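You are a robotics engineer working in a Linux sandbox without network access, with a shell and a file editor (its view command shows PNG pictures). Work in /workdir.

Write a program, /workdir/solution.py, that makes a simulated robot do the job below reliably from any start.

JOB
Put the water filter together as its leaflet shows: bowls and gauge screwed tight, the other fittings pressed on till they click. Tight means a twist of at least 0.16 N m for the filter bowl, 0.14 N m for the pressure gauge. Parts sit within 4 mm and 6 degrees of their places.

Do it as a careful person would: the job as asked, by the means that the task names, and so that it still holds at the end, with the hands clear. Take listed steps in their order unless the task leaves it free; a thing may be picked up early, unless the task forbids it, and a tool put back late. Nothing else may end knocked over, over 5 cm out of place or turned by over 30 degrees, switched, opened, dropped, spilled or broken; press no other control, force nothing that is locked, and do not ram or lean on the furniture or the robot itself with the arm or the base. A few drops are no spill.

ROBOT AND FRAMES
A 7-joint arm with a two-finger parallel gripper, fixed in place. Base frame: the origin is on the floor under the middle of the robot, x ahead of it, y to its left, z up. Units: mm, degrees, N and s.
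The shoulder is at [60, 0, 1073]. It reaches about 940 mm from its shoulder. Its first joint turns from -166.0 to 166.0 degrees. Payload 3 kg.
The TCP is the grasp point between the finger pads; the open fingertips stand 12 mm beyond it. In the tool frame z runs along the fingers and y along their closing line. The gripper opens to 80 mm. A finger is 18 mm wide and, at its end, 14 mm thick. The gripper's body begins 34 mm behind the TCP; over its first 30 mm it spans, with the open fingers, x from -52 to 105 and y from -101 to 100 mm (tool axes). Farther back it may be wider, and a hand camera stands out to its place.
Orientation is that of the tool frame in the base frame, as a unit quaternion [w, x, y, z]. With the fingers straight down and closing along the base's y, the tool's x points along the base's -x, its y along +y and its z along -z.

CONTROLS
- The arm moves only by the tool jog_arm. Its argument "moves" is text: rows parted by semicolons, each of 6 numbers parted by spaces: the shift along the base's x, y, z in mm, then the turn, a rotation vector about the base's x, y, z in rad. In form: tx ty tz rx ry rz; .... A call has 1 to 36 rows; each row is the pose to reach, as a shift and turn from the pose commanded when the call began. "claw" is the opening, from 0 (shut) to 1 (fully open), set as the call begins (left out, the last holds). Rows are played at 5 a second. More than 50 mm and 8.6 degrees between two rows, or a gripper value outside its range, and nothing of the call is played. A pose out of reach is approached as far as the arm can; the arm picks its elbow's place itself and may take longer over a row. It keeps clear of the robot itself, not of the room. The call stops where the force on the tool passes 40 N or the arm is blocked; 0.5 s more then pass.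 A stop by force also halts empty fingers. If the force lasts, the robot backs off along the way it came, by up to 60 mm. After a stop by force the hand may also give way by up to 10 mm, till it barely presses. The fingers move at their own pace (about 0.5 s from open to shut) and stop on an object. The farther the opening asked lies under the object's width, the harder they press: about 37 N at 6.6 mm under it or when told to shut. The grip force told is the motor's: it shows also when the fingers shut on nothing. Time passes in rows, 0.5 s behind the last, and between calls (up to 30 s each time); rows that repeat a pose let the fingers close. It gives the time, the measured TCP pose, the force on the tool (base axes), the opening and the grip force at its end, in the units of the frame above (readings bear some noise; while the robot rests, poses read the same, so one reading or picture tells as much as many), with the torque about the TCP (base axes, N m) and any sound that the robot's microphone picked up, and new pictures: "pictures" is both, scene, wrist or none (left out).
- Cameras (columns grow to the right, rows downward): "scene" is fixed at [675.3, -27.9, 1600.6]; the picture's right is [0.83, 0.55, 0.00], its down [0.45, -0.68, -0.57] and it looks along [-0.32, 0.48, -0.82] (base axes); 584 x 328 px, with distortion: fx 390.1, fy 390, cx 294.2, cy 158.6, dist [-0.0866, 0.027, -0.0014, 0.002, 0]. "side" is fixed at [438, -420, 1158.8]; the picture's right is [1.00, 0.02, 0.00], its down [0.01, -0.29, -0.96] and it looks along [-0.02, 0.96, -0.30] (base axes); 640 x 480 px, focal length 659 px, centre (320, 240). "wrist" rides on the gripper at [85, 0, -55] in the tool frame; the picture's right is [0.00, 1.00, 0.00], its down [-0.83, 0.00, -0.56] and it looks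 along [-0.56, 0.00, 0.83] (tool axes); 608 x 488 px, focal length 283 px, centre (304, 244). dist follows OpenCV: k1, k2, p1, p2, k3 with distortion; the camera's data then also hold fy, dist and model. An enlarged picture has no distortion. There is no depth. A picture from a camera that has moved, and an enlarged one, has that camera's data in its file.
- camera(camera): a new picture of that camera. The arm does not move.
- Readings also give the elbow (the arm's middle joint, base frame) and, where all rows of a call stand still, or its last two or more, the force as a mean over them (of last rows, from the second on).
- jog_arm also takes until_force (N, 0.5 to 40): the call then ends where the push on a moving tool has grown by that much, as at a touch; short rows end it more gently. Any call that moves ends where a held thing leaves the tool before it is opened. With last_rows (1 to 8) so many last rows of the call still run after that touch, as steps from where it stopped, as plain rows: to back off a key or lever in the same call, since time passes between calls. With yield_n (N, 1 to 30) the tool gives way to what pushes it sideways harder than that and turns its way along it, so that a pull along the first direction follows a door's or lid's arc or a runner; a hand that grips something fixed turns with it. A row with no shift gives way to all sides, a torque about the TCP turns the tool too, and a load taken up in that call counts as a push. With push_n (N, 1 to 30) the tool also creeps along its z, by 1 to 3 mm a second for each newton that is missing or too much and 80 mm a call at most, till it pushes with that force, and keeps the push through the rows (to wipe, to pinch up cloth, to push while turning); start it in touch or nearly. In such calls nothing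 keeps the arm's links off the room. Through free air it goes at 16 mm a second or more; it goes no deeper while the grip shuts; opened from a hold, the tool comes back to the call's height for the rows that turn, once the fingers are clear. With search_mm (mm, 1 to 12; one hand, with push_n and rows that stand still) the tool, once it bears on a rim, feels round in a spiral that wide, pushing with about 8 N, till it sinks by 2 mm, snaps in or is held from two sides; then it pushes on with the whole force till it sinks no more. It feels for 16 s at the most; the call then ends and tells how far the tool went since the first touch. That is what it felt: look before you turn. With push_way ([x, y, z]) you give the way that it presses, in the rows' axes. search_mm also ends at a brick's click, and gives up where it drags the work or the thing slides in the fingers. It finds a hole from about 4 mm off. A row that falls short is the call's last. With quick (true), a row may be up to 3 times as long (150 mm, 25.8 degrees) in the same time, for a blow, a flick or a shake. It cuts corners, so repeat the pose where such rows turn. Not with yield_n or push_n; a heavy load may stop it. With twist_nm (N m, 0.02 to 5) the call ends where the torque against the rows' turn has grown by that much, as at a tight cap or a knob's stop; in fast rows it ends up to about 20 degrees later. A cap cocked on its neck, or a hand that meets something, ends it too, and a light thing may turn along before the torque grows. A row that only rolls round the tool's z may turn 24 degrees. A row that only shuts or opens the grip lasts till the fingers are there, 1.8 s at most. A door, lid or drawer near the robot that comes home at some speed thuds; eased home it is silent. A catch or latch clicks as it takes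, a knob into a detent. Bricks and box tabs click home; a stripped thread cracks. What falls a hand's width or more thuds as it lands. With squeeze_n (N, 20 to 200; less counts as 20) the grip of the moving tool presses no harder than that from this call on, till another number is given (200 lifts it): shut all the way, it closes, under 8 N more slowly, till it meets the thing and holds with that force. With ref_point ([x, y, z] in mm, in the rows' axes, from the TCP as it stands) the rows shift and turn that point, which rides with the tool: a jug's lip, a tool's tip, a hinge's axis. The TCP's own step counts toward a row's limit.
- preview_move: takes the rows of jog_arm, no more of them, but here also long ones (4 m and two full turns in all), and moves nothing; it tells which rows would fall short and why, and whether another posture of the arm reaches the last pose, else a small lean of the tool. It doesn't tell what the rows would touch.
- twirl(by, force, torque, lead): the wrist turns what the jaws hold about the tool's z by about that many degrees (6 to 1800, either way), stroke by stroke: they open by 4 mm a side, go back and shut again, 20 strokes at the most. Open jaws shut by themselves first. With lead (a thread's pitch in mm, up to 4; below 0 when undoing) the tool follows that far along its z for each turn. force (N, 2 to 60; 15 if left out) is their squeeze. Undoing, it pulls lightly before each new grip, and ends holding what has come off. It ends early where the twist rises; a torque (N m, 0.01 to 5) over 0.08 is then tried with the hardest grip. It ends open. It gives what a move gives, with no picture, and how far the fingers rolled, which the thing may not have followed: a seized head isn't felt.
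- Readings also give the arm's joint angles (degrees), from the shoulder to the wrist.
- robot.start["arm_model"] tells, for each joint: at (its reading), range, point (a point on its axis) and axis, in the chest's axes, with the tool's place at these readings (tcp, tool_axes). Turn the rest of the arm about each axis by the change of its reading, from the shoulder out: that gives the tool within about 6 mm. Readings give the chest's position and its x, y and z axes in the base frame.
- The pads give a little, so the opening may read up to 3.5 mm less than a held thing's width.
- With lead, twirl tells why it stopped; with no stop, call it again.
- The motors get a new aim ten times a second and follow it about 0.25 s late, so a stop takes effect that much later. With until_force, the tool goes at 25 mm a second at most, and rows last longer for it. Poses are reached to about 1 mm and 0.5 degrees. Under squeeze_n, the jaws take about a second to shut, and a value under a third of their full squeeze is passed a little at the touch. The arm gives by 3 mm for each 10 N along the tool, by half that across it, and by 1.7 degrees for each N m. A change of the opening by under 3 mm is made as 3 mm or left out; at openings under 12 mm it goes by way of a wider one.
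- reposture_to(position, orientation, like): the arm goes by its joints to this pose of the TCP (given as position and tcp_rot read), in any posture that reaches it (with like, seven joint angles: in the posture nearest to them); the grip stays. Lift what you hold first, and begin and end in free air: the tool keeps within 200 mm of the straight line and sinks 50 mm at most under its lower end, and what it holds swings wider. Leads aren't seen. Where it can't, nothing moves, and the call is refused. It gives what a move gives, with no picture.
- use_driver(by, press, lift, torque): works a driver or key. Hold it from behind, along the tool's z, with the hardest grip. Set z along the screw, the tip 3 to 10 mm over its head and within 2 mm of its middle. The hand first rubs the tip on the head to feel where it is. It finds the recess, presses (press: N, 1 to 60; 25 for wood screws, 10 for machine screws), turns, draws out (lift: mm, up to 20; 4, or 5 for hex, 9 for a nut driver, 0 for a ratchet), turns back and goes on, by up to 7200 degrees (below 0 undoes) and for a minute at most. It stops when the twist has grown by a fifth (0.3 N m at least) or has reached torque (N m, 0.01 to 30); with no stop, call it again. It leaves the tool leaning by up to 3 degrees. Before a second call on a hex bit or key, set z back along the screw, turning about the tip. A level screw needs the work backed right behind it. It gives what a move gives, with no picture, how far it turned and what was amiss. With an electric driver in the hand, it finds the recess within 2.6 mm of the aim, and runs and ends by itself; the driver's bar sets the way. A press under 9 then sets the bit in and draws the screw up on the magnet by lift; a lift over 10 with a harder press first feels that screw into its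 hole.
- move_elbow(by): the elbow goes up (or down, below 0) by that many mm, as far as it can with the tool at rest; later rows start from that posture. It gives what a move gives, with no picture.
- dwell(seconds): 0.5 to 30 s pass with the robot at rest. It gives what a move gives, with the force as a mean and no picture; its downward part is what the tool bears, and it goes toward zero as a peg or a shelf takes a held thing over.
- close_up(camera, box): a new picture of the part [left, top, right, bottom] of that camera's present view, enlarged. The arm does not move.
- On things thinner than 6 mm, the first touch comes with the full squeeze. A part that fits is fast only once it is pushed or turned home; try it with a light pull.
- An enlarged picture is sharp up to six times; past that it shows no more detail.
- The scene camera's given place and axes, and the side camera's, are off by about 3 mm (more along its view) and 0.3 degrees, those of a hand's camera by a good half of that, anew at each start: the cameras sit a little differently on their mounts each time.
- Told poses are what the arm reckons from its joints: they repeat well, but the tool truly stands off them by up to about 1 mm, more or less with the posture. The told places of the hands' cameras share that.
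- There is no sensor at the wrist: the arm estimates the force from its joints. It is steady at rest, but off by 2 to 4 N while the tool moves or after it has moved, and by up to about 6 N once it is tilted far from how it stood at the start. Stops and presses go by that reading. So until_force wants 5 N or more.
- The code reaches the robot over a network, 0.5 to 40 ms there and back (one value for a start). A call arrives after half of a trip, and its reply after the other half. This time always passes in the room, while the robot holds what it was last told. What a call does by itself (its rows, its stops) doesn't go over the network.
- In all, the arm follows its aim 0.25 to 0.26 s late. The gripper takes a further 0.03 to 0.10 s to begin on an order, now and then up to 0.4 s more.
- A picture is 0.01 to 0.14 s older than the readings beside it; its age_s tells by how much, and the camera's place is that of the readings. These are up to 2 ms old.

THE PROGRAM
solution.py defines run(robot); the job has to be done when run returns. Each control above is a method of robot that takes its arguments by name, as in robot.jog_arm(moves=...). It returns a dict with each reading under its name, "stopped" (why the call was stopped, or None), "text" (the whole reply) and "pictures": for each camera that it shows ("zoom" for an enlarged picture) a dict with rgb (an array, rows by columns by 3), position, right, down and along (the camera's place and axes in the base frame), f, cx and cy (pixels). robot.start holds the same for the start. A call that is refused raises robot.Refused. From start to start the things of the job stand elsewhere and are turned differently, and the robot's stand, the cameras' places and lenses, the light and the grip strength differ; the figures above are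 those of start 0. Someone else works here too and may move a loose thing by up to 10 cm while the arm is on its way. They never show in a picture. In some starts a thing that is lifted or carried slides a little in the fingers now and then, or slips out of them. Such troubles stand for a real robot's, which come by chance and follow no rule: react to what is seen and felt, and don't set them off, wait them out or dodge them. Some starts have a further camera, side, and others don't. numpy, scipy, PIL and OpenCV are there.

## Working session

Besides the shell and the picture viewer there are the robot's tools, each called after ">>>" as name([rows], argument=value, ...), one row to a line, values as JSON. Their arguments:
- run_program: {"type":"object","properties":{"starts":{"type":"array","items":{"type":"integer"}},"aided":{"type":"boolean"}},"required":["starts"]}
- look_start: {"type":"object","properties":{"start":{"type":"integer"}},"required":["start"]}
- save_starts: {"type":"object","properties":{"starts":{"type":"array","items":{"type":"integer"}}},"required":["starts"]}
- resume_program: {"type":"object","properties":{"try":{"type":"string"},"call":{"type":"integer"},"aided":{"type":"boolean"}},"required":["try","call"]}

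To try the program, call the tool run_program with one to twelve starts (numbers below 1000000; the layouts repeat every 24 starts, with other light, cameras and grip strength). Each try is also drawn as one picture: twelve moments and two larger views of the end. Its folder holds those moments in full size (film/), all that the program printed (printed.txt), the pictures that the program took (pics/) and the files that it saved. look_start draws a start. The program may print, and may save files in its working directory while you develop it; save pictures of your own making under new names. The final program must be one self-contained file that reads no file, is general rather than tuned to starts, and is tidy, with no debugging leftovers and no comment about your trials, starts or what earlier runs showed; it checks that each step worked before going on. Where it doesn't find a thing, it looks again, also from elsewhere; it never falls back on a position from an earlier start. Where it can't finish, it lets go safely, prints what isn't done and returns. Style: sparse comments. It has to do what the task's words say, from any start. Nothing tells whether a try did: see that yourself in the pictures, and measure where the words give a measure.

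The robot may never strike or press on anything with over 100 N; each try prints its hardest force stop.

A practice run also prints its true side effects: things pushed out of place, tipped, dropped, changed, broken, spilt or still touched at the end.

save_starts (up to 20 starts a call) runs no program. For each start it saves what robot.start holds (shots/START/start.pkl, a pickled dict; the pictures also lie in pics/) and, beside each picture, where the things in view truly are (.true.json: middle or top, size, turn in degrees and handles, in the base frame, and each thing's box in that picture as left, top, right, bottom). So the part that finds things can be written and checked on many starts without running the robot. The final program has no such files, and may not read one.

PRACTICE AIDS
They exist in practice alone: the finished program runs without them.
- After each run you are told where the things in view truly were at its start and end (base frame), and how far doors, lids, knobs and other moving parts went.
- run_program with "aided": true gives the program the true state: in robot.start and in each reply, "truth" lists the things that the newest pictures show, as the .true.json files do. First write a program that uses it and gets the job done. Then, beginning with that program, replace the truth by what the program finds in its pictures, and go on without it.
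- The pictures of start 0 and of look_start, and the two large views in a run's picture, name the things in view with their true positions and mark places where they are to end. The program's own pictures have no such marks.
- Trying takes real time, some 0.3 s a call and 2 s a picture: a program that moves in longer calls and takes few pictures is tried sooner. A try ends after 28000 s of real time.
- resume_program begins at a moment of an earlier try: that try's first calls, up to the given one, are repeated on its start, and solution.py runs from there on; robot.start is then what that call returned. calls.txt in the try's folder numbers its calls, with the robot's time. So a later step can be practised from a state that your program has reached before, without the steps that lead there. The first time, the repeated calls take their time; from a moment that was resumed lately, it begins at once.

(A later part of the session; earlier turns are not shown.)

View /workdir/tmp/m_scene_0.png

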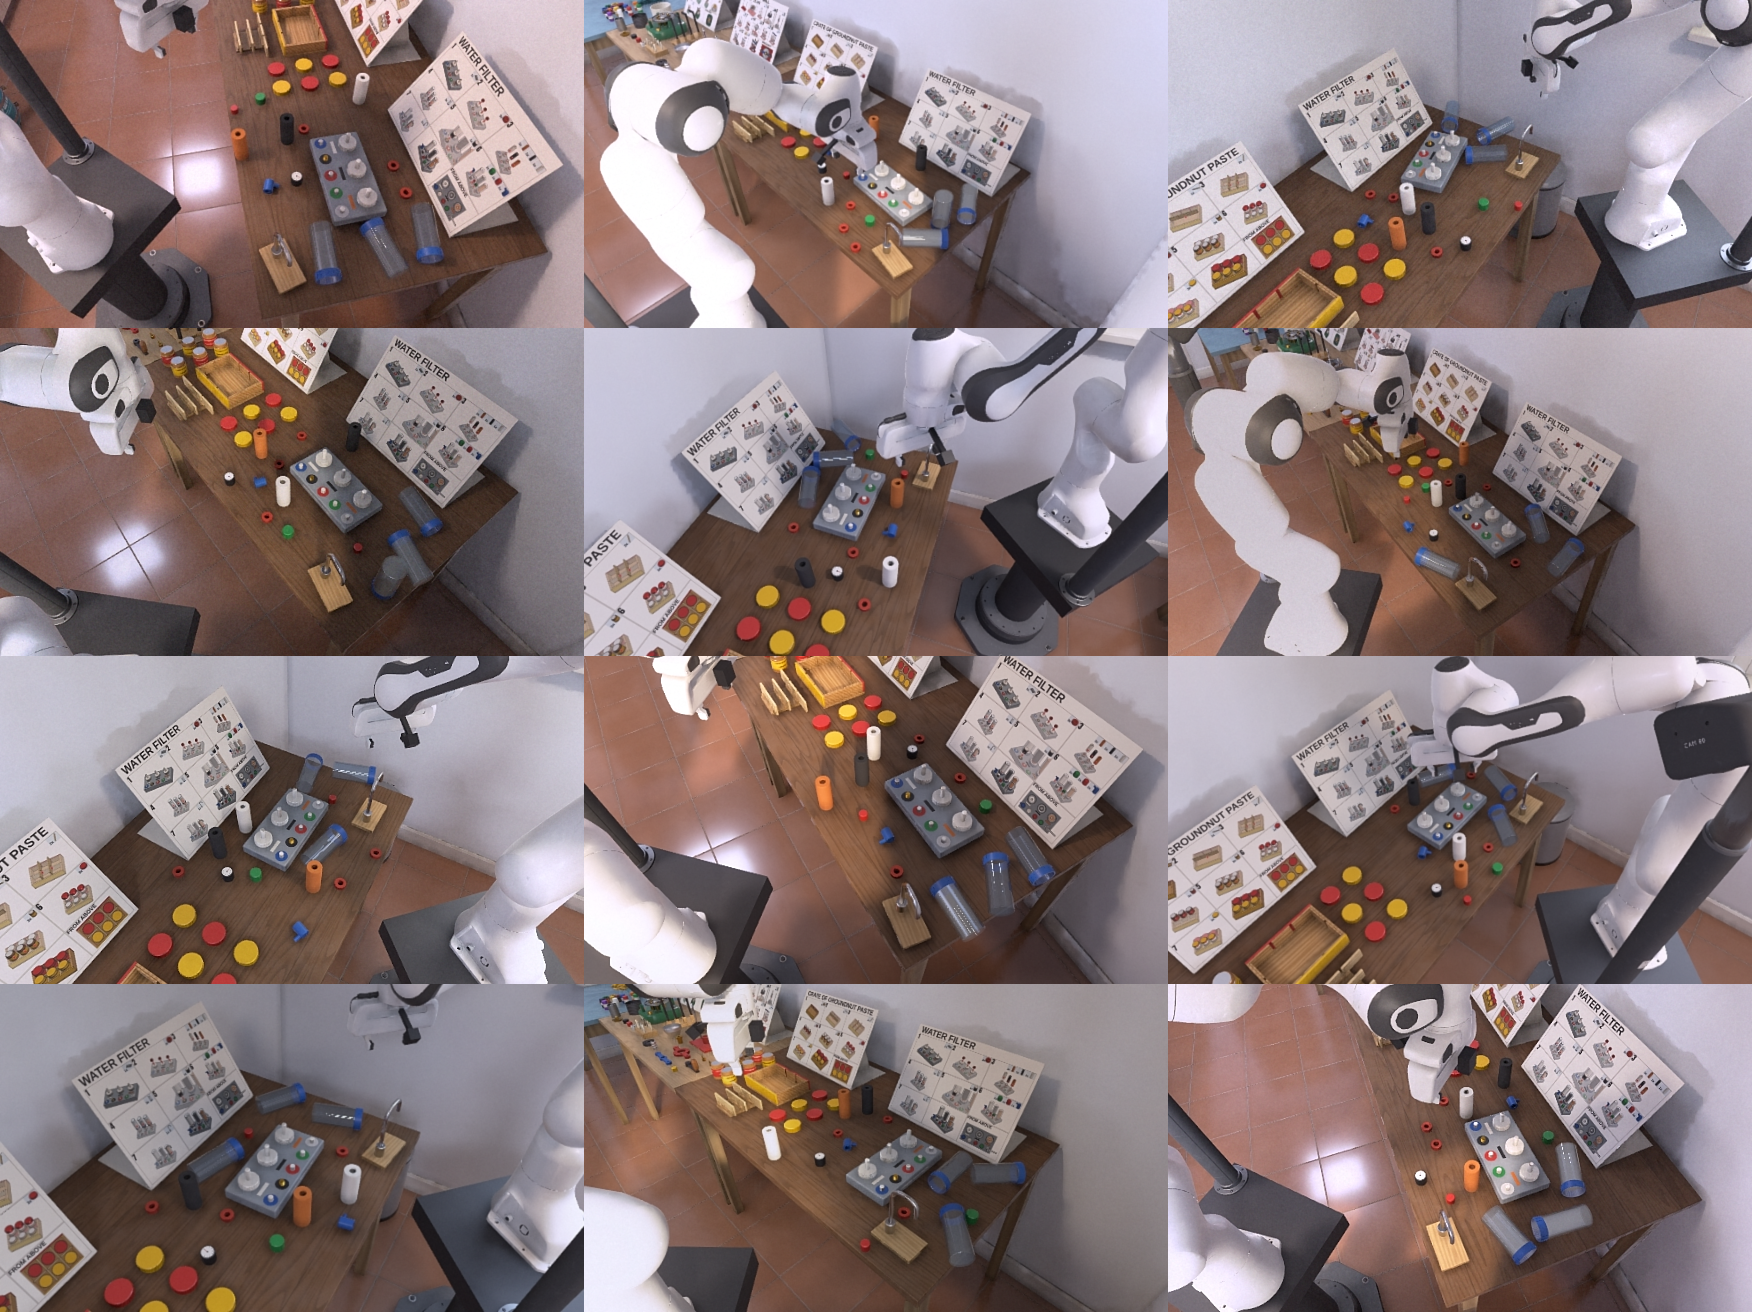

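View /workdir/tmp/m_side_0.png

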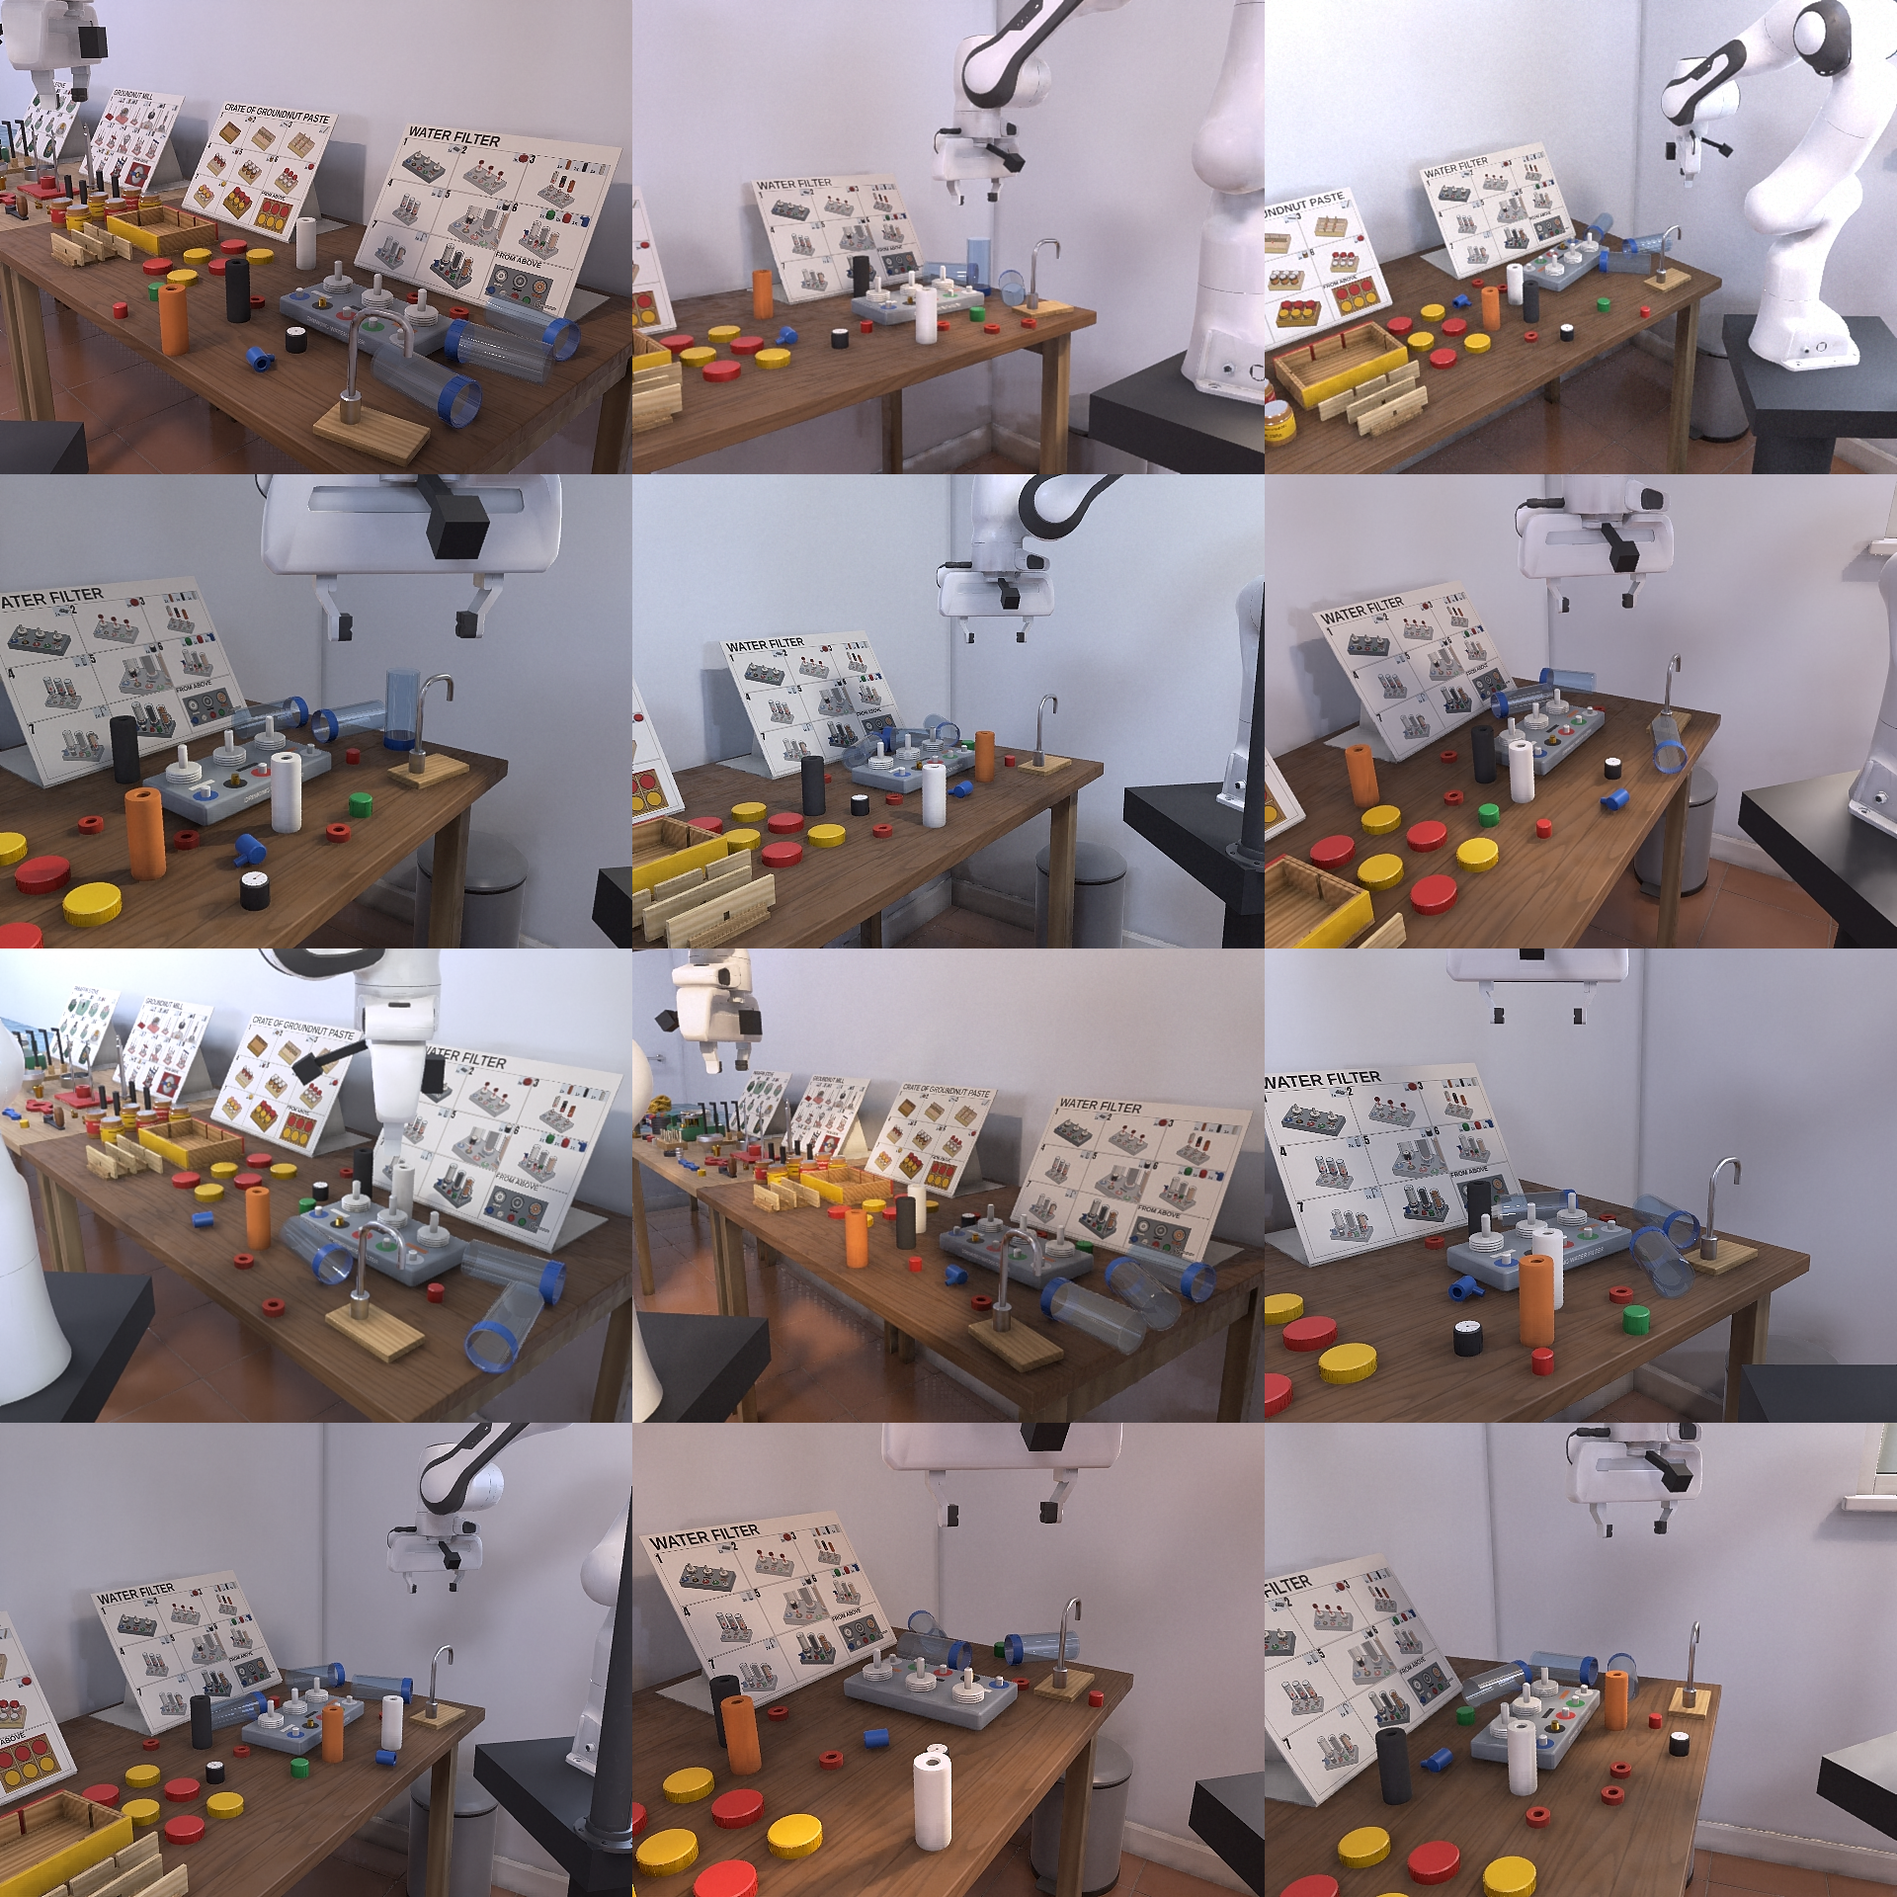

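```bash
cd /workdir; python3 -c "
import json,glob,pickle
for s in range(24):
    T={}
    for f in glob.glob(f'shots/{s}/pics/*.true.json'):
        for t in json.load(open(f))['things']:
            T[(t['name'],tuple(t['centre']))]=t
    d=pickle.load(open(f'shots/{s}/start.pkl','rb'))
    print('---',s,d['position'],d['tcp_rot'],d['joint angles'],d['chest position'])
    print('; '.join(f\"{k[0].split()[0][:4] if 'cartridge' in k[0].split()[-1] else k[0].split()[-1]} {[int(c) for c in t['centre']]} y{t['yaw']:.0f} t{t['tilt']}\" for k,t in sorted(T.items())))
"
cat > solution.py <<'E'
import numpy as np
from PIL import Image
def run(robot):
    def z(cam,box,name):
        r=robot.close_up(camera=cam,box=box)
        p=r['pictures']['zoom']
        print(name,p['rgb'].shape,{k:v for k,v in p.items() if k!='rgb'})
        Image.fromarray(p['rgb']).save(name+'.png')
    z('side',[355,115,635,325],'leaf')
    z('side',[385,140,505,230],'l1')
    z('side',[505,140,630,235],'l2')
    z('side',[360,190,490,290],'l3')
    z('side',[470,200,615,320],'l4')
    z('side',[275,255,455,375],'base')
    z('side',[300,290,500,475],'spout')
    z('side',[230,290,330,390],'elbow')
    print(robot.start['text'])
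    print([a for a in dir(robot)])
E
```

```text
--- 0 [109.6, 395.7, 1087.5] [0.0, 0.0, 1.0, -0.001] [75.7, -27.0, 6.6, 143.4, 3.3, 63.7, 80.0] [-0.1, -0.0, 1073.1]
carb [296, 528, 777] y125 t0; seal [317, 581, 736] y133 t0; seal [585, 605, 736] y-55 t0; seal [647, 545, 736] y-104 t0; cera [221, 416, 777] y-96 t0; cap [107, 531, 740] y-15 t0; base [495, 502, 770] y-45 t0; bowl [554, 288, 758] y130 t90; bowl [666, 370, 758] y-35 t90; bowl [731, 458, 758] y122 t90; spout [491, 214, 815] y-31 t1; elbow [350, 373, 740] y-155 t91; gauge [392, 426, 744] y144 t0; sedi [394, 775, 777] y-69 t0; knob [147, 607, 742] y-176 t0
--- 1 [515.7, 84.9, 983.7] [-0.001, -0.001, 1.0, 0.0] [10.3, -7.3, 0.3, 141.1, 0.1, 46.3, 10.4] [-0.1, 0.2, 1073.0]
carb [864, 100, 777] y-23 t0; seal [456, -3, 736] y44 t0; seal [479, 76, 736] y45 t0; seal [557, 132, 736] y-165 t0; cera [865, 342, 777] y100 t0; cap [641, 248, 740] y-148 t0; base [692, 75, 770] y-95 t0; bowl [614, -134, 758] y134 t90; bowl [705, -120, 796] y0 t0; bowl [821, -139, 758] y32 t90; spout [503, -109, 815] y-102 t1; elbow [687, 393, 740] y-101 t91; gauge [601, 334, 744] y-41 t0; sedi [523, 202, 777] y-62 t0; holder [504, -106, 743] y-102 t0; knob [554, 39, 742] y66 t0
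--- 2 [243.9, -338.8, 1010.8] [0.0, 0.0, 1.0, 0.001] [-60.5, -23.9, -1.0, 152.9, -0.5, 51.1, -61.1] [-0.2, 0.1, 1073.0]
carb [612, -112, 777] y124 t0; seal [605, -26, 736] y-141 t0; seal [699, -250, 736] y41 t0; seal [767, -277, 736] y43 t0; cera [699, -76, 777] y-168 t0; cap [346, -137, 740] y37 t0; base [548, -383, 770] y59 t0; bowl [319, -480, 758] y27 t90; bowl [385, -363, 758] y-98 t90; bowl [455, -600, 758] y73 t90; spout [275, -312, 815] y-135 t1; elbow [785, -169, 740] y-26 t91; gauge [525, -33, 744] y-124 t0; sedi [658, -196, 777] y-176 t0; holder [278, -309, 743] y-135 t0; knob [444, -164, 742] y158 t0
--- 3 [26.6, 484.2, 1040.7] [-0.001, -0.001, 1.0, 0.002] [52.5, -11.4, 40.3, 133.2, 8.9, 55.7, 87.0] [0.1, -0.0, 1073.0]
carb [511, 767, 777] y-124 t0; seal [291, 484, 736] y152 t0; seal [298, 668, 736] y-164 t0; seal [353, 790, 736] y53 t0; cera [239, 706, 777] y-136 t0; cap [538, 418, 740] y50 t0; base [467, 597, 770] y-48 t0; bowl [604, 323, 796] y38 t0; bowl [666, 398, 758] y-64 t90; bowl [699, 540, 758] y121 t90; spout [475, 310, 815] y-59 t1; elbow [251, 598, 740] y-63 t91; lid [173, 754, 738] y45 t0; gauge [165, 592, 744] y99 t0; sedi [328, 544, 777] y-52 t0; knob [354, 443, 742] y-99 t0
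--- 4 [195.3, 455.6, 1020.5] [0.0, 0.0, 1.0, 0.0] [73.3, -8.8, 0.2, 136.6, 0.0, 52.1, 73.4] [-0.0, -0.1, 1072.9]
carb [159, 775, 777] y80 t0; seal [39, 669, 736] y-52 t0; seal [186, 638, 736] y128 t0; seal [335, 762, 736] y57 t0; cera [293, 449, 777] y-138 t0; cap [385, 373, 740] y161 t0; base [354, 573, 770] y-45 t0; bowl [448, 675, 758] y156 t90; bowl [535, 561, 758] y-110 t90; bowl [636, 480, 758] y9 t90; spout [355, 303, 815] y-47 t1; elbow [206, 516, 740] y-129 t91; gauge [142, 699, 744] y3 t0; sedi [72, 584, 777] y58 t0; holder [353, 306, 743] y-47 t0; knob [519, 436, 742] y-44 t0
--- 5 [198.0, 458.9, 1060.0] [0.0, 0.0, 1.0, -0.001] [72.8, -10.8, 0.4, 132.6, 0.1, 58.3, 73.2] [0.1, -0.1, 1072.9]
carb [352, 606, 777] y45 t0; seal [296, 666, 736] y46 t0; seal [443, 661, 736] y34 t0; seal [568, 321, 736] y131 t0; cera [337, 800, 777] y70 t0; cap [165, 548, 740] y169 t0; base [460, 467, 770] y-45 t0; bowl [333, 269, 758] y-21 t90; bowl [630, 481, 758] y-76 t90; bowl [718, 348, 758] y-123 t90; spout [459, 198, 815] y-43 t1; elbow [206, 422, 740] y-146 t91; lid [137, 648, 738] y45 t0; gauge [295, 391, 744] y72 t0; sedi [273, 557, 777] y111 t0; knob [220, 620, 742] y35 t0
--- 6 [493.1, 106.5, 1003.2] [0.001, 0.0, 1.0, 0.0] [13.7, -12.3, 0.1, 143.2, 0.1, 48.9, 13.8] [0.0, 0.1, 1073.0]
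carb [464, 559, 777] y-64 t0; seal [286, 278, 736] y14 t0; seal [349, 154, 736] y124 t0; seal [431, 674, 736] y-121 t0; cera [299, 346, 777] y-132 t0; cap [568, 202, 740] y-176 t0; base [495, 361, 770] y-45 t0; bowl [392, 288, 758] y123 t90; bowl [644, 105, 758] y89 t90; bowl [679, 242, 758] y148 t90; spout [485, 113, 815] y-46 t1; elbow [189, 416, 740] y-66 t91; gauge [385, 549, 744] y92 t0; sedi [534, 475, 777] y-158 t0; holder [483, 116, 743] y-46 t0; knob [366, 479, 742] y134 t0
--- 7 [38.5, 419.1, 1072.5] [-0.003, 0.002, 1.0, 0.0] [64.0, -25.0, 26.8, 141.4, 12.9, 61.7, 82.6] [0.0, 0.2, 1073.0]
carb [295, 554, 777] y-23 t0; seal [413, 746, 736] y-48 t0; seal [448, 306, 736] y37 t0; seal [550, 626, 736] y116 t0; cera [226, 455, 777] y108 t0; cap [330, 440, 740] y99 t0; base [495, 502, 770] y-45 t0; bowl [596, 240, 758] y131 t90; bowl [677, 320, 758] y-174 t90; bowl [739, 412, 758] y125 t90; spout [496, 195, 815] y-54 t1; elbow [400, 391, 740] y38 t91; lid [173, 683, 738] y45 t0; gauge [405, 683, 744] y66 t0; sedi [300, 655, 777] y177 t0; knob [626, 542, 742] y-144 t0
--- 8 [342.4, 425.9, 1083.4] [0.0, 0.0, 1.0, 0.001] [56.1, -6.8, 0.4, 124.6, 0.1, 62.2, 56.4] [0.2, -0.2, 1072.9]
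carb [575, 537, 777] y173 t0; seal [347, 325, 736] y142 t0; seal [546, 605, 736] y-145 t0; seal [671, 328, 736] y155 t0; cera [235, 425, 777] y-48 t0; cap [172, 416, 740] y-100 t0; base [495, 431, 770] y-45 t0; bowl [410, 267, 758] y-172 t90; bowl [601, 238, 758] y21 t90; bowl [664, 451, 758] y107 t90; spout [489, 169, 815] y-45 t1; elbow [350, 521, 740] y71 t91; lid [173, 612, 738] y45 t0; gauge [213, 498, 744] y62 t0; sedi [330, 417, 777] y13 t0; knob [263, 313, 742] y111 t0
--- 9 [425.2, 208.9, 992.4] [0.0, 0.0, 1.0, 0.0] [29.3, -15.5, 0.5, 148.3, 0.2, 47.2, 29.6] [-0.0, 0.0, 1072.9]
carb [285, 709, 777] y121 t0; seal [229, 640, 736] y6 t0; seal [294, 802, 736] y-138 t0; seal [351, 328, 736] y163 t0; cera [179, 483, 777] y175 t0; cap [477, 545, 740] y89 t0; base [332, 502, 770] y-42 t0; bowl [381, 643, 758] y119 t90; bowl [463, 304, 758] y62 t90; bowl [575, 435, 758] y104 t90; spout [332, 220, 815] y-53 t1; elbow [143, 392, 740] y145 t91; gauge [134, 692, 744] y178 t0; sedi [211, 362, 777] y145 t0; holder [330, 223, 743] y-53 t0; knob [128, 551, 742] y34 t0
--- 10 [145.2, 476.7, 1066.2] [0.0, 0.0, 1.0, 0.0] [79.3, -10.4, 0.5, 131.1, 0.1, 59.3, 79.8] [0.2, 0.1, 1073.1]
carb [413, 774, 777] y147 t0; seal [322, 641, 736] y65 t0; seal [479, 716, 736] y-170 t0; seal [503, 317, 736] y36 t0; cera [337, 749, 777] y20 t0; cap [411, 223, 740] y115 t0; base [492, 477, 770] y47 t0; bowl [613, 235, 758] y92 t90; bowl [637, 441, 758] y46 t90; bowl [758, 430, 758] y-179 t90; spout [489, 240, 815] y-45 t1; elbow [361, 579, 740] y180 t91; lid [173, 683, 738] y45 t0; gauge [281, 508, 744] y-99 t0; sedi [143, 542, 777] y-172 t0; knob [663, 298, 742] y169 t0
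--- 11 [347.2, 438.5, 1068.3] [0.001, -0.001, 1.0, -0.001] [56.6, -3.7, 0.2, 123.4, -0.2, 60.4, 56.8] [-0.1, 0.1, 1073.1]
carb [363, 791, 777] y83 t0; seal [225, 540, 736] y-36 t0; seal [226, 647, 736] y-133 t0; seal [276, 496, 736] y0 t0; cera [413, 422, 777] y38 t0; cap [382, 362, 740] y-3 t0; base [460, 537, 770] y-45 t0; bowl [545, 325, 758] y151 t90; bowl [629, 554, 758] y114 t90; bowl [651, 403, 758] y40 t90; spout [425, 253, 815] y-45 t1; elbow [420, 725, 740] y-141 t91; gauge [289, 383, 744] y-107 t0; sedi [305, 634, 777] y-77 t0; holder [423, 255, 743] y-45 t0; knob [549, 641, 742] y-132 t0
--- 12 [335.5, 447.4, 1069.5] [-0.002, 0.004, 1.0, -0.001] [58.3, -3.5, 0.1, 122.8, 0.1, 60.9, 58.7] [-0.1, 0.0, 1073.1]
carb [230, 607, 777] y-133 t0; seal [180, 490, 736] y-22 t0; seal [254, 336, 736] y154 t0; seal [302, 671, 736] y155 t0; cera [501, 620, 777] y-126 t0; cap [186, 403, 740] y90 t0; base [404, 468, 770] y-43 t0; bowl [535, 323, 758] y50 t90; bowl [552, 567, 758] y-5 t90; bowl [673, 421, 758] y178 t90; spout [388, 281, 815] y-34 t1; elbow [158, 646, 740] y-46 t91; gauge [420, 668, 744] y141 t0; sedi [98, 590, 777] y115 t0; holder [385, 283, 743] y-34 t0; knob [255, 443, 742] y124 t0
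--- 13 [110.7, 413.5, 1024.4] [0.001, 0.0, 1.0, 0.001] [75.8, -19.6, 7.1, 146.7, 2.9, 52.7, 80.7] [-0.0, 0.0, 1072.9]
carb [266, 793, 777] y-141 t0; seal [326, 449, 736] y-83 t0; seal [356, 398, 736] y-154 t0; seal [417, 460, 736] y-133 t0; cera [492, 715, 777] y136 t0; cap [54, 716, 740] y58 t0; base [456, 600, 770] y-48 t0; bowl [467, 377, 758] y150 t90; bowl [604, 408, 758] y-70 t90; bowl [690, 458, 758] y109 t90; spout [418, 310, 815] y-45 t1; elbow [237, 705, 740] y32 t91; gauge [367, 804, 744] y-118 t0; sedi [342, 546, 777] y-51 t0; holder [415, 313, 743] y-45 t0; knob [245, 527, 742] y150 t0
--- 14 [393.5, 284.1, 1040.7] [0.0, 0.0, 1.0, 0.0] [40.4, -16.8, 0.1, 141.6, 0.0, 55.2, 40.5] [-0.0, 0.1, 1073.0]
carb [814, 217, 777] y-102 t0; seal [452, 38, 736] y-32 t0; seal [518, -29, 736] y-159 t0; seal [690, 204, 736] y108 t0; cera [540, 119, 777] y-141 t0; cap [825, 21, 740] y-136 t0; base [690, -21, 770] y-96 t0; bowl [616, -215, 758] y-5 t90; bowl [781, -267, 758] y22 t90; bowl [819, -118, 758] y125 t90; spout [485, -169, 815] y-88 t1; elbow [461, 146, 740] y33 t91; lid [605, 361, 738] y0 t0; gauge [489, 262, 744] y127 t0; sedi [816, -51, 777] y177 t0; knob [514, 23, 742] y11 t0
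--- 15 [80.0, 396.1, 1071.8] [0.001, -0.001, 1.0, 0.0] [72.5, -27.3, 13.7, 145.4, 7.0, 61.4, 81.2] [-0.2, -0.0, 1072.9]
carb [454, 792, 777] y67 t0; seal [257, 624, 736] y157 t0; seal [265, 549, 736] y100 t0; seal [349, 802, 736] y-69 t0; cera [183, 650, 777] y-27 t0; cap [350, 468, 740] y155 t0; base [537, 581, 770] y117 t0; bowl [596, 313, 796] y41 t0; bowl [651, 397, 796] y64 t0; bowl [764, 489, 758] y-177 t90; spout [453, 338, 815] y-26 t1; elbow [357, 386, 740] y127 t91; gauge [411, 459, 744] y43 t0; sedi [368, 717, 777] y100 t0; knob [533, 227, 742] y-172 t0
--- 16 [-26.7, 409.5, 1012.2] [0.0, 0.001, 1.0, 0.0] [61.1, -23.2, 40.3, 146.7, 18.6, 52.9, 87.7] [-0.2, -0.1, 1073.0]
carb [296, 695, 777] y-61 t0; seal [227, 429, 736] y-46 t0; seal [337, 817, 736] y-101 t0; seal [520, 662, 736] y39 t0; cera [153, 508, 777] y-87 t0; cap [354, 383, 740] y139 t0; base [424, 573, 770] y-45 t0; bowl [315, 488, 758] y-53 t90; bowl [451, 385, 758] y-48 t90; bowl [638, 526, 758] y99 t90; spout [412, 275, 815] y-51 t1; elbow [158, 595, 740] y25 t91; gauge [115, 642, 744] y170 t0; sedi [177, 685, 777] y-98 t0; knob [287, 345, 742] y-32 t0
--- 17 [423.6, 135.7, 1004.6] [0.0, 0.0, 1.0, 0.0] [18.6, -22.8, 1.9, 153.0, 1.0, 49.9, 19.7] [0.0, 0.0, 1073.3]
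carb [253, 572, 777] y149 t0; seal [368, 601, 736] y138 t0; seal [521, 608, 736] y-120 t0; seal [622, 503, 736] y32 t0; cera [310, 623, 777] y61 t0; cap [422, 335, 740] y-178 t0; base [460, 467, 770] y-45 t0; bowl [555, 220, 758] y-71 t90; bowl [600, 357, 758] y44 t90; bowl [719, 396, 758] y123 t90; spout [426, 210, 815] y-33 t1; elbow [418, 708, 740] y101 t91; gauge [270, 481, 744] y76 t0; sedi [347, 354, 777] y174 t0; holder [423, 212, 743] y-33 t0; knob [323, 423, 742] y-22 t0
--- 18 [483.8, 158.1, 1032.8] [-0.001, 0.002, 1.0, 0.002] [20.2, -13.6, 0.2, 139.8, 0.3, 53.9, 20.4] [0.1, 0.2, 1073.1]
carb [669, 504, 777] y167 t0; seal [301, 653, 736] y93 t0; seal [366, 685, 736] y32 t0; seal [557, 609, 736] y-170 t0; cera [258, 499, 777] y-56 t0; cap [273, 698, 740] y25 t0; base [495, 502, 770] y-45 t0; bowl [579, 283, 758] y-40 t90; bowl [651, 357, 758] y-45 t90; bowl [743, 415, 758] y-12 t90; spout [487, 234, 815] y-27 t1; elbow [220, 557, 740] y54 t91; gauge [373, 411, 744] y38 t0; sedi [319, 459, 777] y-3 t0; holder [484, 236, 743] y-27 t0; knob [243, 425, 742] y140 t0
--- 19 [-157.6, 463.6, 1013.3] [-0.001, 0.0, 1.0, 0.001] [47.6, -5.6, 66.8, 130.2, 6.6, 52.1, 110.3] [-0.0, 0.0, 1072.9]
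carb [240, 769, 777] y-61 t0; seal [140, 706, 736] y44 t0; seal [166, 758, 736] y76 t0; seal [167, 648, 736] y159 t0; cera [52, 669, 777] y-58 t0; cap [223, 447, 740] y179 t0; base [389, 608, 770] y-45 t0; bowl [478, 399, 796] y23 t0; bowl [510, 670, 758] y104 t90; bowl [594, 520, 758] y-37 t90; spout [388, 311, 815] y-36 t1; elbow [325, 467, 740] y163 t91; gauge [286, 515, 744] y49 t0; sedi [397, 790, 777] y20 t0; knob [251, 562, 742] y117 t0
--- 20 [110.3, 470.8, 1025.8] [0.0, 0.0, 1.0, 0.0] [76.0, -9.6, 7.8, 136.5, 1.6, 52.9, 82.7] [-0.1, -0.1, 1073.0]
carb [335, 821, 777] y111 t0; seal [199, 703, 736] y107 t0; seal [200, 522, 736] y-62 t0; seal [362, 748, 736] y95 t0; cera [283, 707, 777] y-47 t0; cap [343, 548, 740] y-136 t0; base [460, 608, 770] y-45 t0; bowl [516, 384, 758] y-46 t90; bowl [604, 663, 758] y-69 t90; bowl [638, 465, 758] y125 t90; spout [427, 342, 815] y-59 t1; elbow [425, 804, 740] y-20 t91; lid [137, 789, 738] y45 t0; gauge [284, 516, 744] y-30 t0; sedi [148, 648, 777] y31 t0; knob [367, 471, 742] y100 t0
--- 21 [386.3, 293.9, 1048.6] [0.001, 0.001, 1.0, 0.001] [42.0, -17.2, 0.0, 140.8, 0.0, 56.3, 42.1] [-0.1, 0.0, 1073.0]
carb [266, 459, 777] y-126 t0; seal [88, 475, 736] y96 t0; seal [172, 489, 736] y-78 t0; seal [238, 563, 736] y65 t0; cera [245, 335, 777] y36 t0; cap [307, 325, 740] y-134 t0; base [415, 501, 770] y-41 t0; bowl [429, 661, 758] y133 t90; bowl [518, 273, 758] y117 t90; bowl [649, 420, 758] y153 t90; spout [407, 221, 815] y-42 t1; elbow [249, 700, 740] y-109 t91; gauge [29, 572, 744] y-85 t0; sedi [520, 583, 777] y-97 t0; holder [405, 224, 743] y-42 t0; knob [467, 147, 742] y-154 t0
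--- 22 [152.9, 492.8, 1002.5] [0.0, 0.0, 1.0, 0.0] [78.6, -2.9, 0.7, 132.9, 0.0, 50.0, 79.3] [-0.2, -0.1, 1073.2]
carb [417, 783, 777] y120 t0; seal [228, 586, 736] y-64 t0; seal [298, 555, 736] y-73 t0; seal [437, 420, 736] y-22 t0; cera [519, 718, 777] y21 t0; cap [433, 349, 740] y-99 t0; base [489, 558, 770] y-40 t0; bowl [583, 330, 758] y144 t90; bowl [617, 637, 758] y116 t90; bowl [704, 459, 758] y-1 t90; spout [503, 270, 815] y-35 t1; elbow [306, 636, 740] y81 t91; lid [173, 754, 738] y45 t0; gauge [273, 753, 744] y130 t0; sedi [104, 656, 777] y-98 t0; knob [358, 460, 742] y-40 t0
--- 23 [50.3, 418.2, 1007.3] [0.0, 0.0, 1.0, 0.0] [66.0, -19.2, 25.3, 147.5, 10.5, 50.5, 83.2] [-0.2, -0.1, 1073.1]
carb [317, 827, 777] y-157 t0; seal [212, 752, 736] y41 t0; seal [227, 535, 736] y124 t0; seal [290, 481, 736] y-48 t0; cera [76, 694, 777] y-168 t0; cap [117, 559, 740] y-30 t0; base [443, 651, 770] y-68 t0; bowl [416, 443, 758] y-4 t90; bowl [566, 428, 758] y112 t90; bowl [660, 524, 758] y68 t90; spout [396, 297, 815] y-43 t1; elbow [160, 678, 740] y4 t91; gauge [300, 566, 744] y-99 t0; sedi [127, 734, 777] y-53 t0; knob [162, 526, 742] y27 t0
```

>>> run_program(starts=[0], aided=true)

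```text
start 0: the program ran to its end; ended at 1 s after 8 calls; force stops 0; side effects: none; picture: runs/003_start0/film.png
truly, at the start (base frame, mm): filter base middle [495.0, 502.0, 770.0], turned -45.0 degrees; cartridge seal middle [585.0, 605.0, 736.0], turned -55.0 degrees; sediment cartridge middle [394.0, 775.0, 777.0], turned -69.0 degrees; cartridge seal middle [317.0, 581.0, 736.0], turned 133.0 degrees; carbon cartridge middle [296.0, 528.0, 777.0], turned 125.0 degrees; cartridge seal middle [647.0, 545.0, 736.0], turned -104.0 degrees; ceramic cartridge middle [221.0, 416.0, 777.0], turned -96.0 degrees; filter bowl middle [731.0, 458.0, 758.0], turned 122.0 degrees; filter bowl middle [666.0, 370.0, 758.0], turned -35.0 degrees; filter bowl middle [554.0, 288.0, 758.0], turned 130.0 degrees; inlet elbow middle [350.0, 373.0, 740.0], turned -155.0 degrees; pressure gauge middle [392.0, 426.0, 744.0], turned 144.0 degrees; drain cap middle [107.0, 531.0, 740.0], turned -15.0 degrees; tap knob middle [147.0, 607.0, 742.0], turned -176.0 degrees; filter spout middle [491.0, 214.0, 815.0], turned -31.0 degrees
truly, at the end (base frame, mm): filter base middle [495.0, 502.0, 770.0], turned -45.0 degrees; cartridge seal middle [585.0, 605.0, 736.0], turned -55.0 degrees; sediment cartridge middle [394.0, 775.0, 777.0], turned -69.0 degrees; cartridge seal middle [317.0, 581.0, 736.0], turned 133.0 degrees; carbon cartridge middle [296.0, 528.0, 777.0], turned 125.0 degrees; cartridge seal middle [647.0, 545.0, 736.0], turned -104.0 degrees; ceramic cartridge middle [221.0, 416.0, 777.0], turned -96.0 degrees; filter bowl middle [731.0, 458.0, 758.0], turned 122.0 degrees; filter bowl middle [666.0, 370.0, 758.0], turned -35.0 degrees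; filter bowl middle [554.0, 288.0, 758.0], turned 130.0 degrees; inlet elbow middle [350.0, 373.0, 740.0], turned -155.0 degrees; pressure gauge middle [392.0, 426.0, 744.0], turned 144.0 degrees; drain cap middle [107.0, 531.0, 740.0], turned -15.0 degrees; tap knob middle [147.0, 607.0, 742.0], turned -176.0 degrees; filter spout middle [491.0, 214.0, 815.0], turned -31.0 degrees
ht': array([0.9997, 0.0226, 0.    ]), 'down': array([ 0.0067, -0.295 , -0.9555]), 'along': array([-0.0216,  0.9552, -0.2951]), 'f': 3516.8, 'cx': -346.7, 'cy': 533.3, 'age_s': 0.111}
l2 (480, 640, 3) {'position': array([ 438. , -420. , 1158.8]), 'right': array([0.9997, 0.0226, 0.    ]), 'down': array([ 0.0067, -0.295 , -0.9555]), 'along': array([-0.0216,  0.9552, -0.2951]), 'f': 3331.7, 'cx': -930.5, 'cy': 505.3, 'age_s': 0.082}
l3 (480, 640, 3) {'position': array([ 438. , -420. , 1158.8]), 'right': array([0.9997, 0.0226, 0.    ]), 'down': array([ 0.0067, -0.295 , -0.9555]), 'along': array([-0.0216,  0.9552, -0.2951]), 'f': 3165.1, 'cx': -184.0, 'cy': 240.0, 'age_s': 0.119}
l4 (480, 640, 3) {'position': array([ 438. , -420. , 1158.8]), 'right': array([0.9997, 0.0226, 0.    ]), 'down': array([ 0.0067, -0.295 , -0.9555]), 'along': array([-0.0216,  0.9552, -0.2951]), 'f': 2637.6, 'cx': -570.0, 'cy': 160.0, 'age_s': 0.09}
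base (480, 640, 3) {'position': array([ 438. , -420. , 1158.8]), 'right': array([0.9997, 0.0226, 0.    ]), 'down': array([ 0.0067, -0.295 , -0.9555]), 'along': array([-0.0216,  0.9552, -0.2951]), 'f': 2344.5, 'cx': 160.0, 'cy': -26.7, 'age_s': 0.127}
spout (480, 640, 3) {'position': array([ 438. , -420. , 1158.8]), 'right': array([0.9997, 0.0226, 0.    ]), 'down': array([ 0.0067, -0.295 , -0.9555]), 'along': array([-0.0216,  0.9552, -0.2951]), 'f': 1710.9, 'cx': 112.4, 'cy': -129.7, 'age_s': 0.098}
elbow (480, 640, 3) {'position': array([ 438. , -420. , 1158.8]), 'right': array([0.9997, 0.0226, 0.    ]), 'down': array([ 0.0067, -0.295 , -0.9555]), 'along': array([-0.0216,  0.9552, -0.2951]), 'f': 3165.1, 'cx': 512.0, 'cy': -240.0, 'age_s': 0.068}
time: 0.0
position: [109.6, 395.7, 1087.5]
tcp_rot: [0.0, 0.0, 1.0, -0.001]
ft_force: [0.0, 0.0, 0.0]
wrist_torque: [0.0, 0.0, 0.0]
width: 80.0
grip_force: 0.1
joint angles: [75.7, -27.0, 6.6, 143.4, 3.3, 63.7, 80.0]
elbow: [32.9, -66.1, 1392.1]
chest position: [-0.1, -0.0, 1073.1]
chest axes: [[1.0, -0.0002, 0.0], [0.0002, 1.0, 0.0], [0.0, 0.0, 1.0]]
['Refused', '__class__', '__delattr__', '__dict__', '__dir__', '__doc__', '__eq__', '__firstlineno__', '__format__', '__ge__', '__getattr__', '__getattribute__', '__getstate__', '__gt__', '__hash__', '__init__', '__init_subclass__', '__le__', '__lt__', '__module__', '__ne__', '__new__', '__reduce__', '__reduce_ex__', '__repr__', '__setattr__', '__sizeof__', '__static_attributes__', '__str__', '__subclasshook__', '__weakref__', '_answer', '_n', 'start']
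```

```bash
cd /workdir; ls -R runs/003_start0; cd runs/003_start0; python3 -c "
from PIL import Image
M=Image.new('RGB',(1280,960))
for k,n in enumerate(['l1','l2','l3','l4']): M.paste(Image.open(n+'.png'),((k%2)*640,(k//2)*480))
M.save('/workdir/tmp/a.png')
M=Image.new('RGB',(1280,960))
for k,n in enumerate(['leaf','base','spout','elbow']): M.paste(Image.open(n+'.png'),((k%2)*640,(k//2)*480))
M.save('/workdir/tmp/b.png')
"
```

```text
runs/003_start0:
base.png
calls.txt
elbow.png
film
film.png
l1.png
l2.png
l3.png
l4.png
leaf.png
pics
printed.txt
solution.py
spout.png

runs/003_start0/film:
00_0s.png
01_0s.png
02_0s.png
03_0s.png
04_0s.png
05_0s.png
06_1s.png
07_1s.png
08_1s.png
09_1s.png
10_1s.png
11_1s.png

runs/003_start0/pics:
000_scene.json
000_scene.png
000_side.json
000_side.png
000_wrist.json
000_wrist.png
001_zoom.json
001_zoom.png
002_zoom.json
002_zoom.png
003_zoom.json
003_zoom.png
004_zoom.json
004_zoom.png
005_zoom.json
005_zoom.png
006_zoom.json
006_zoom.png
007_zoom.json
007_zoom.png
008_zoom.json
008_zoom.png
```

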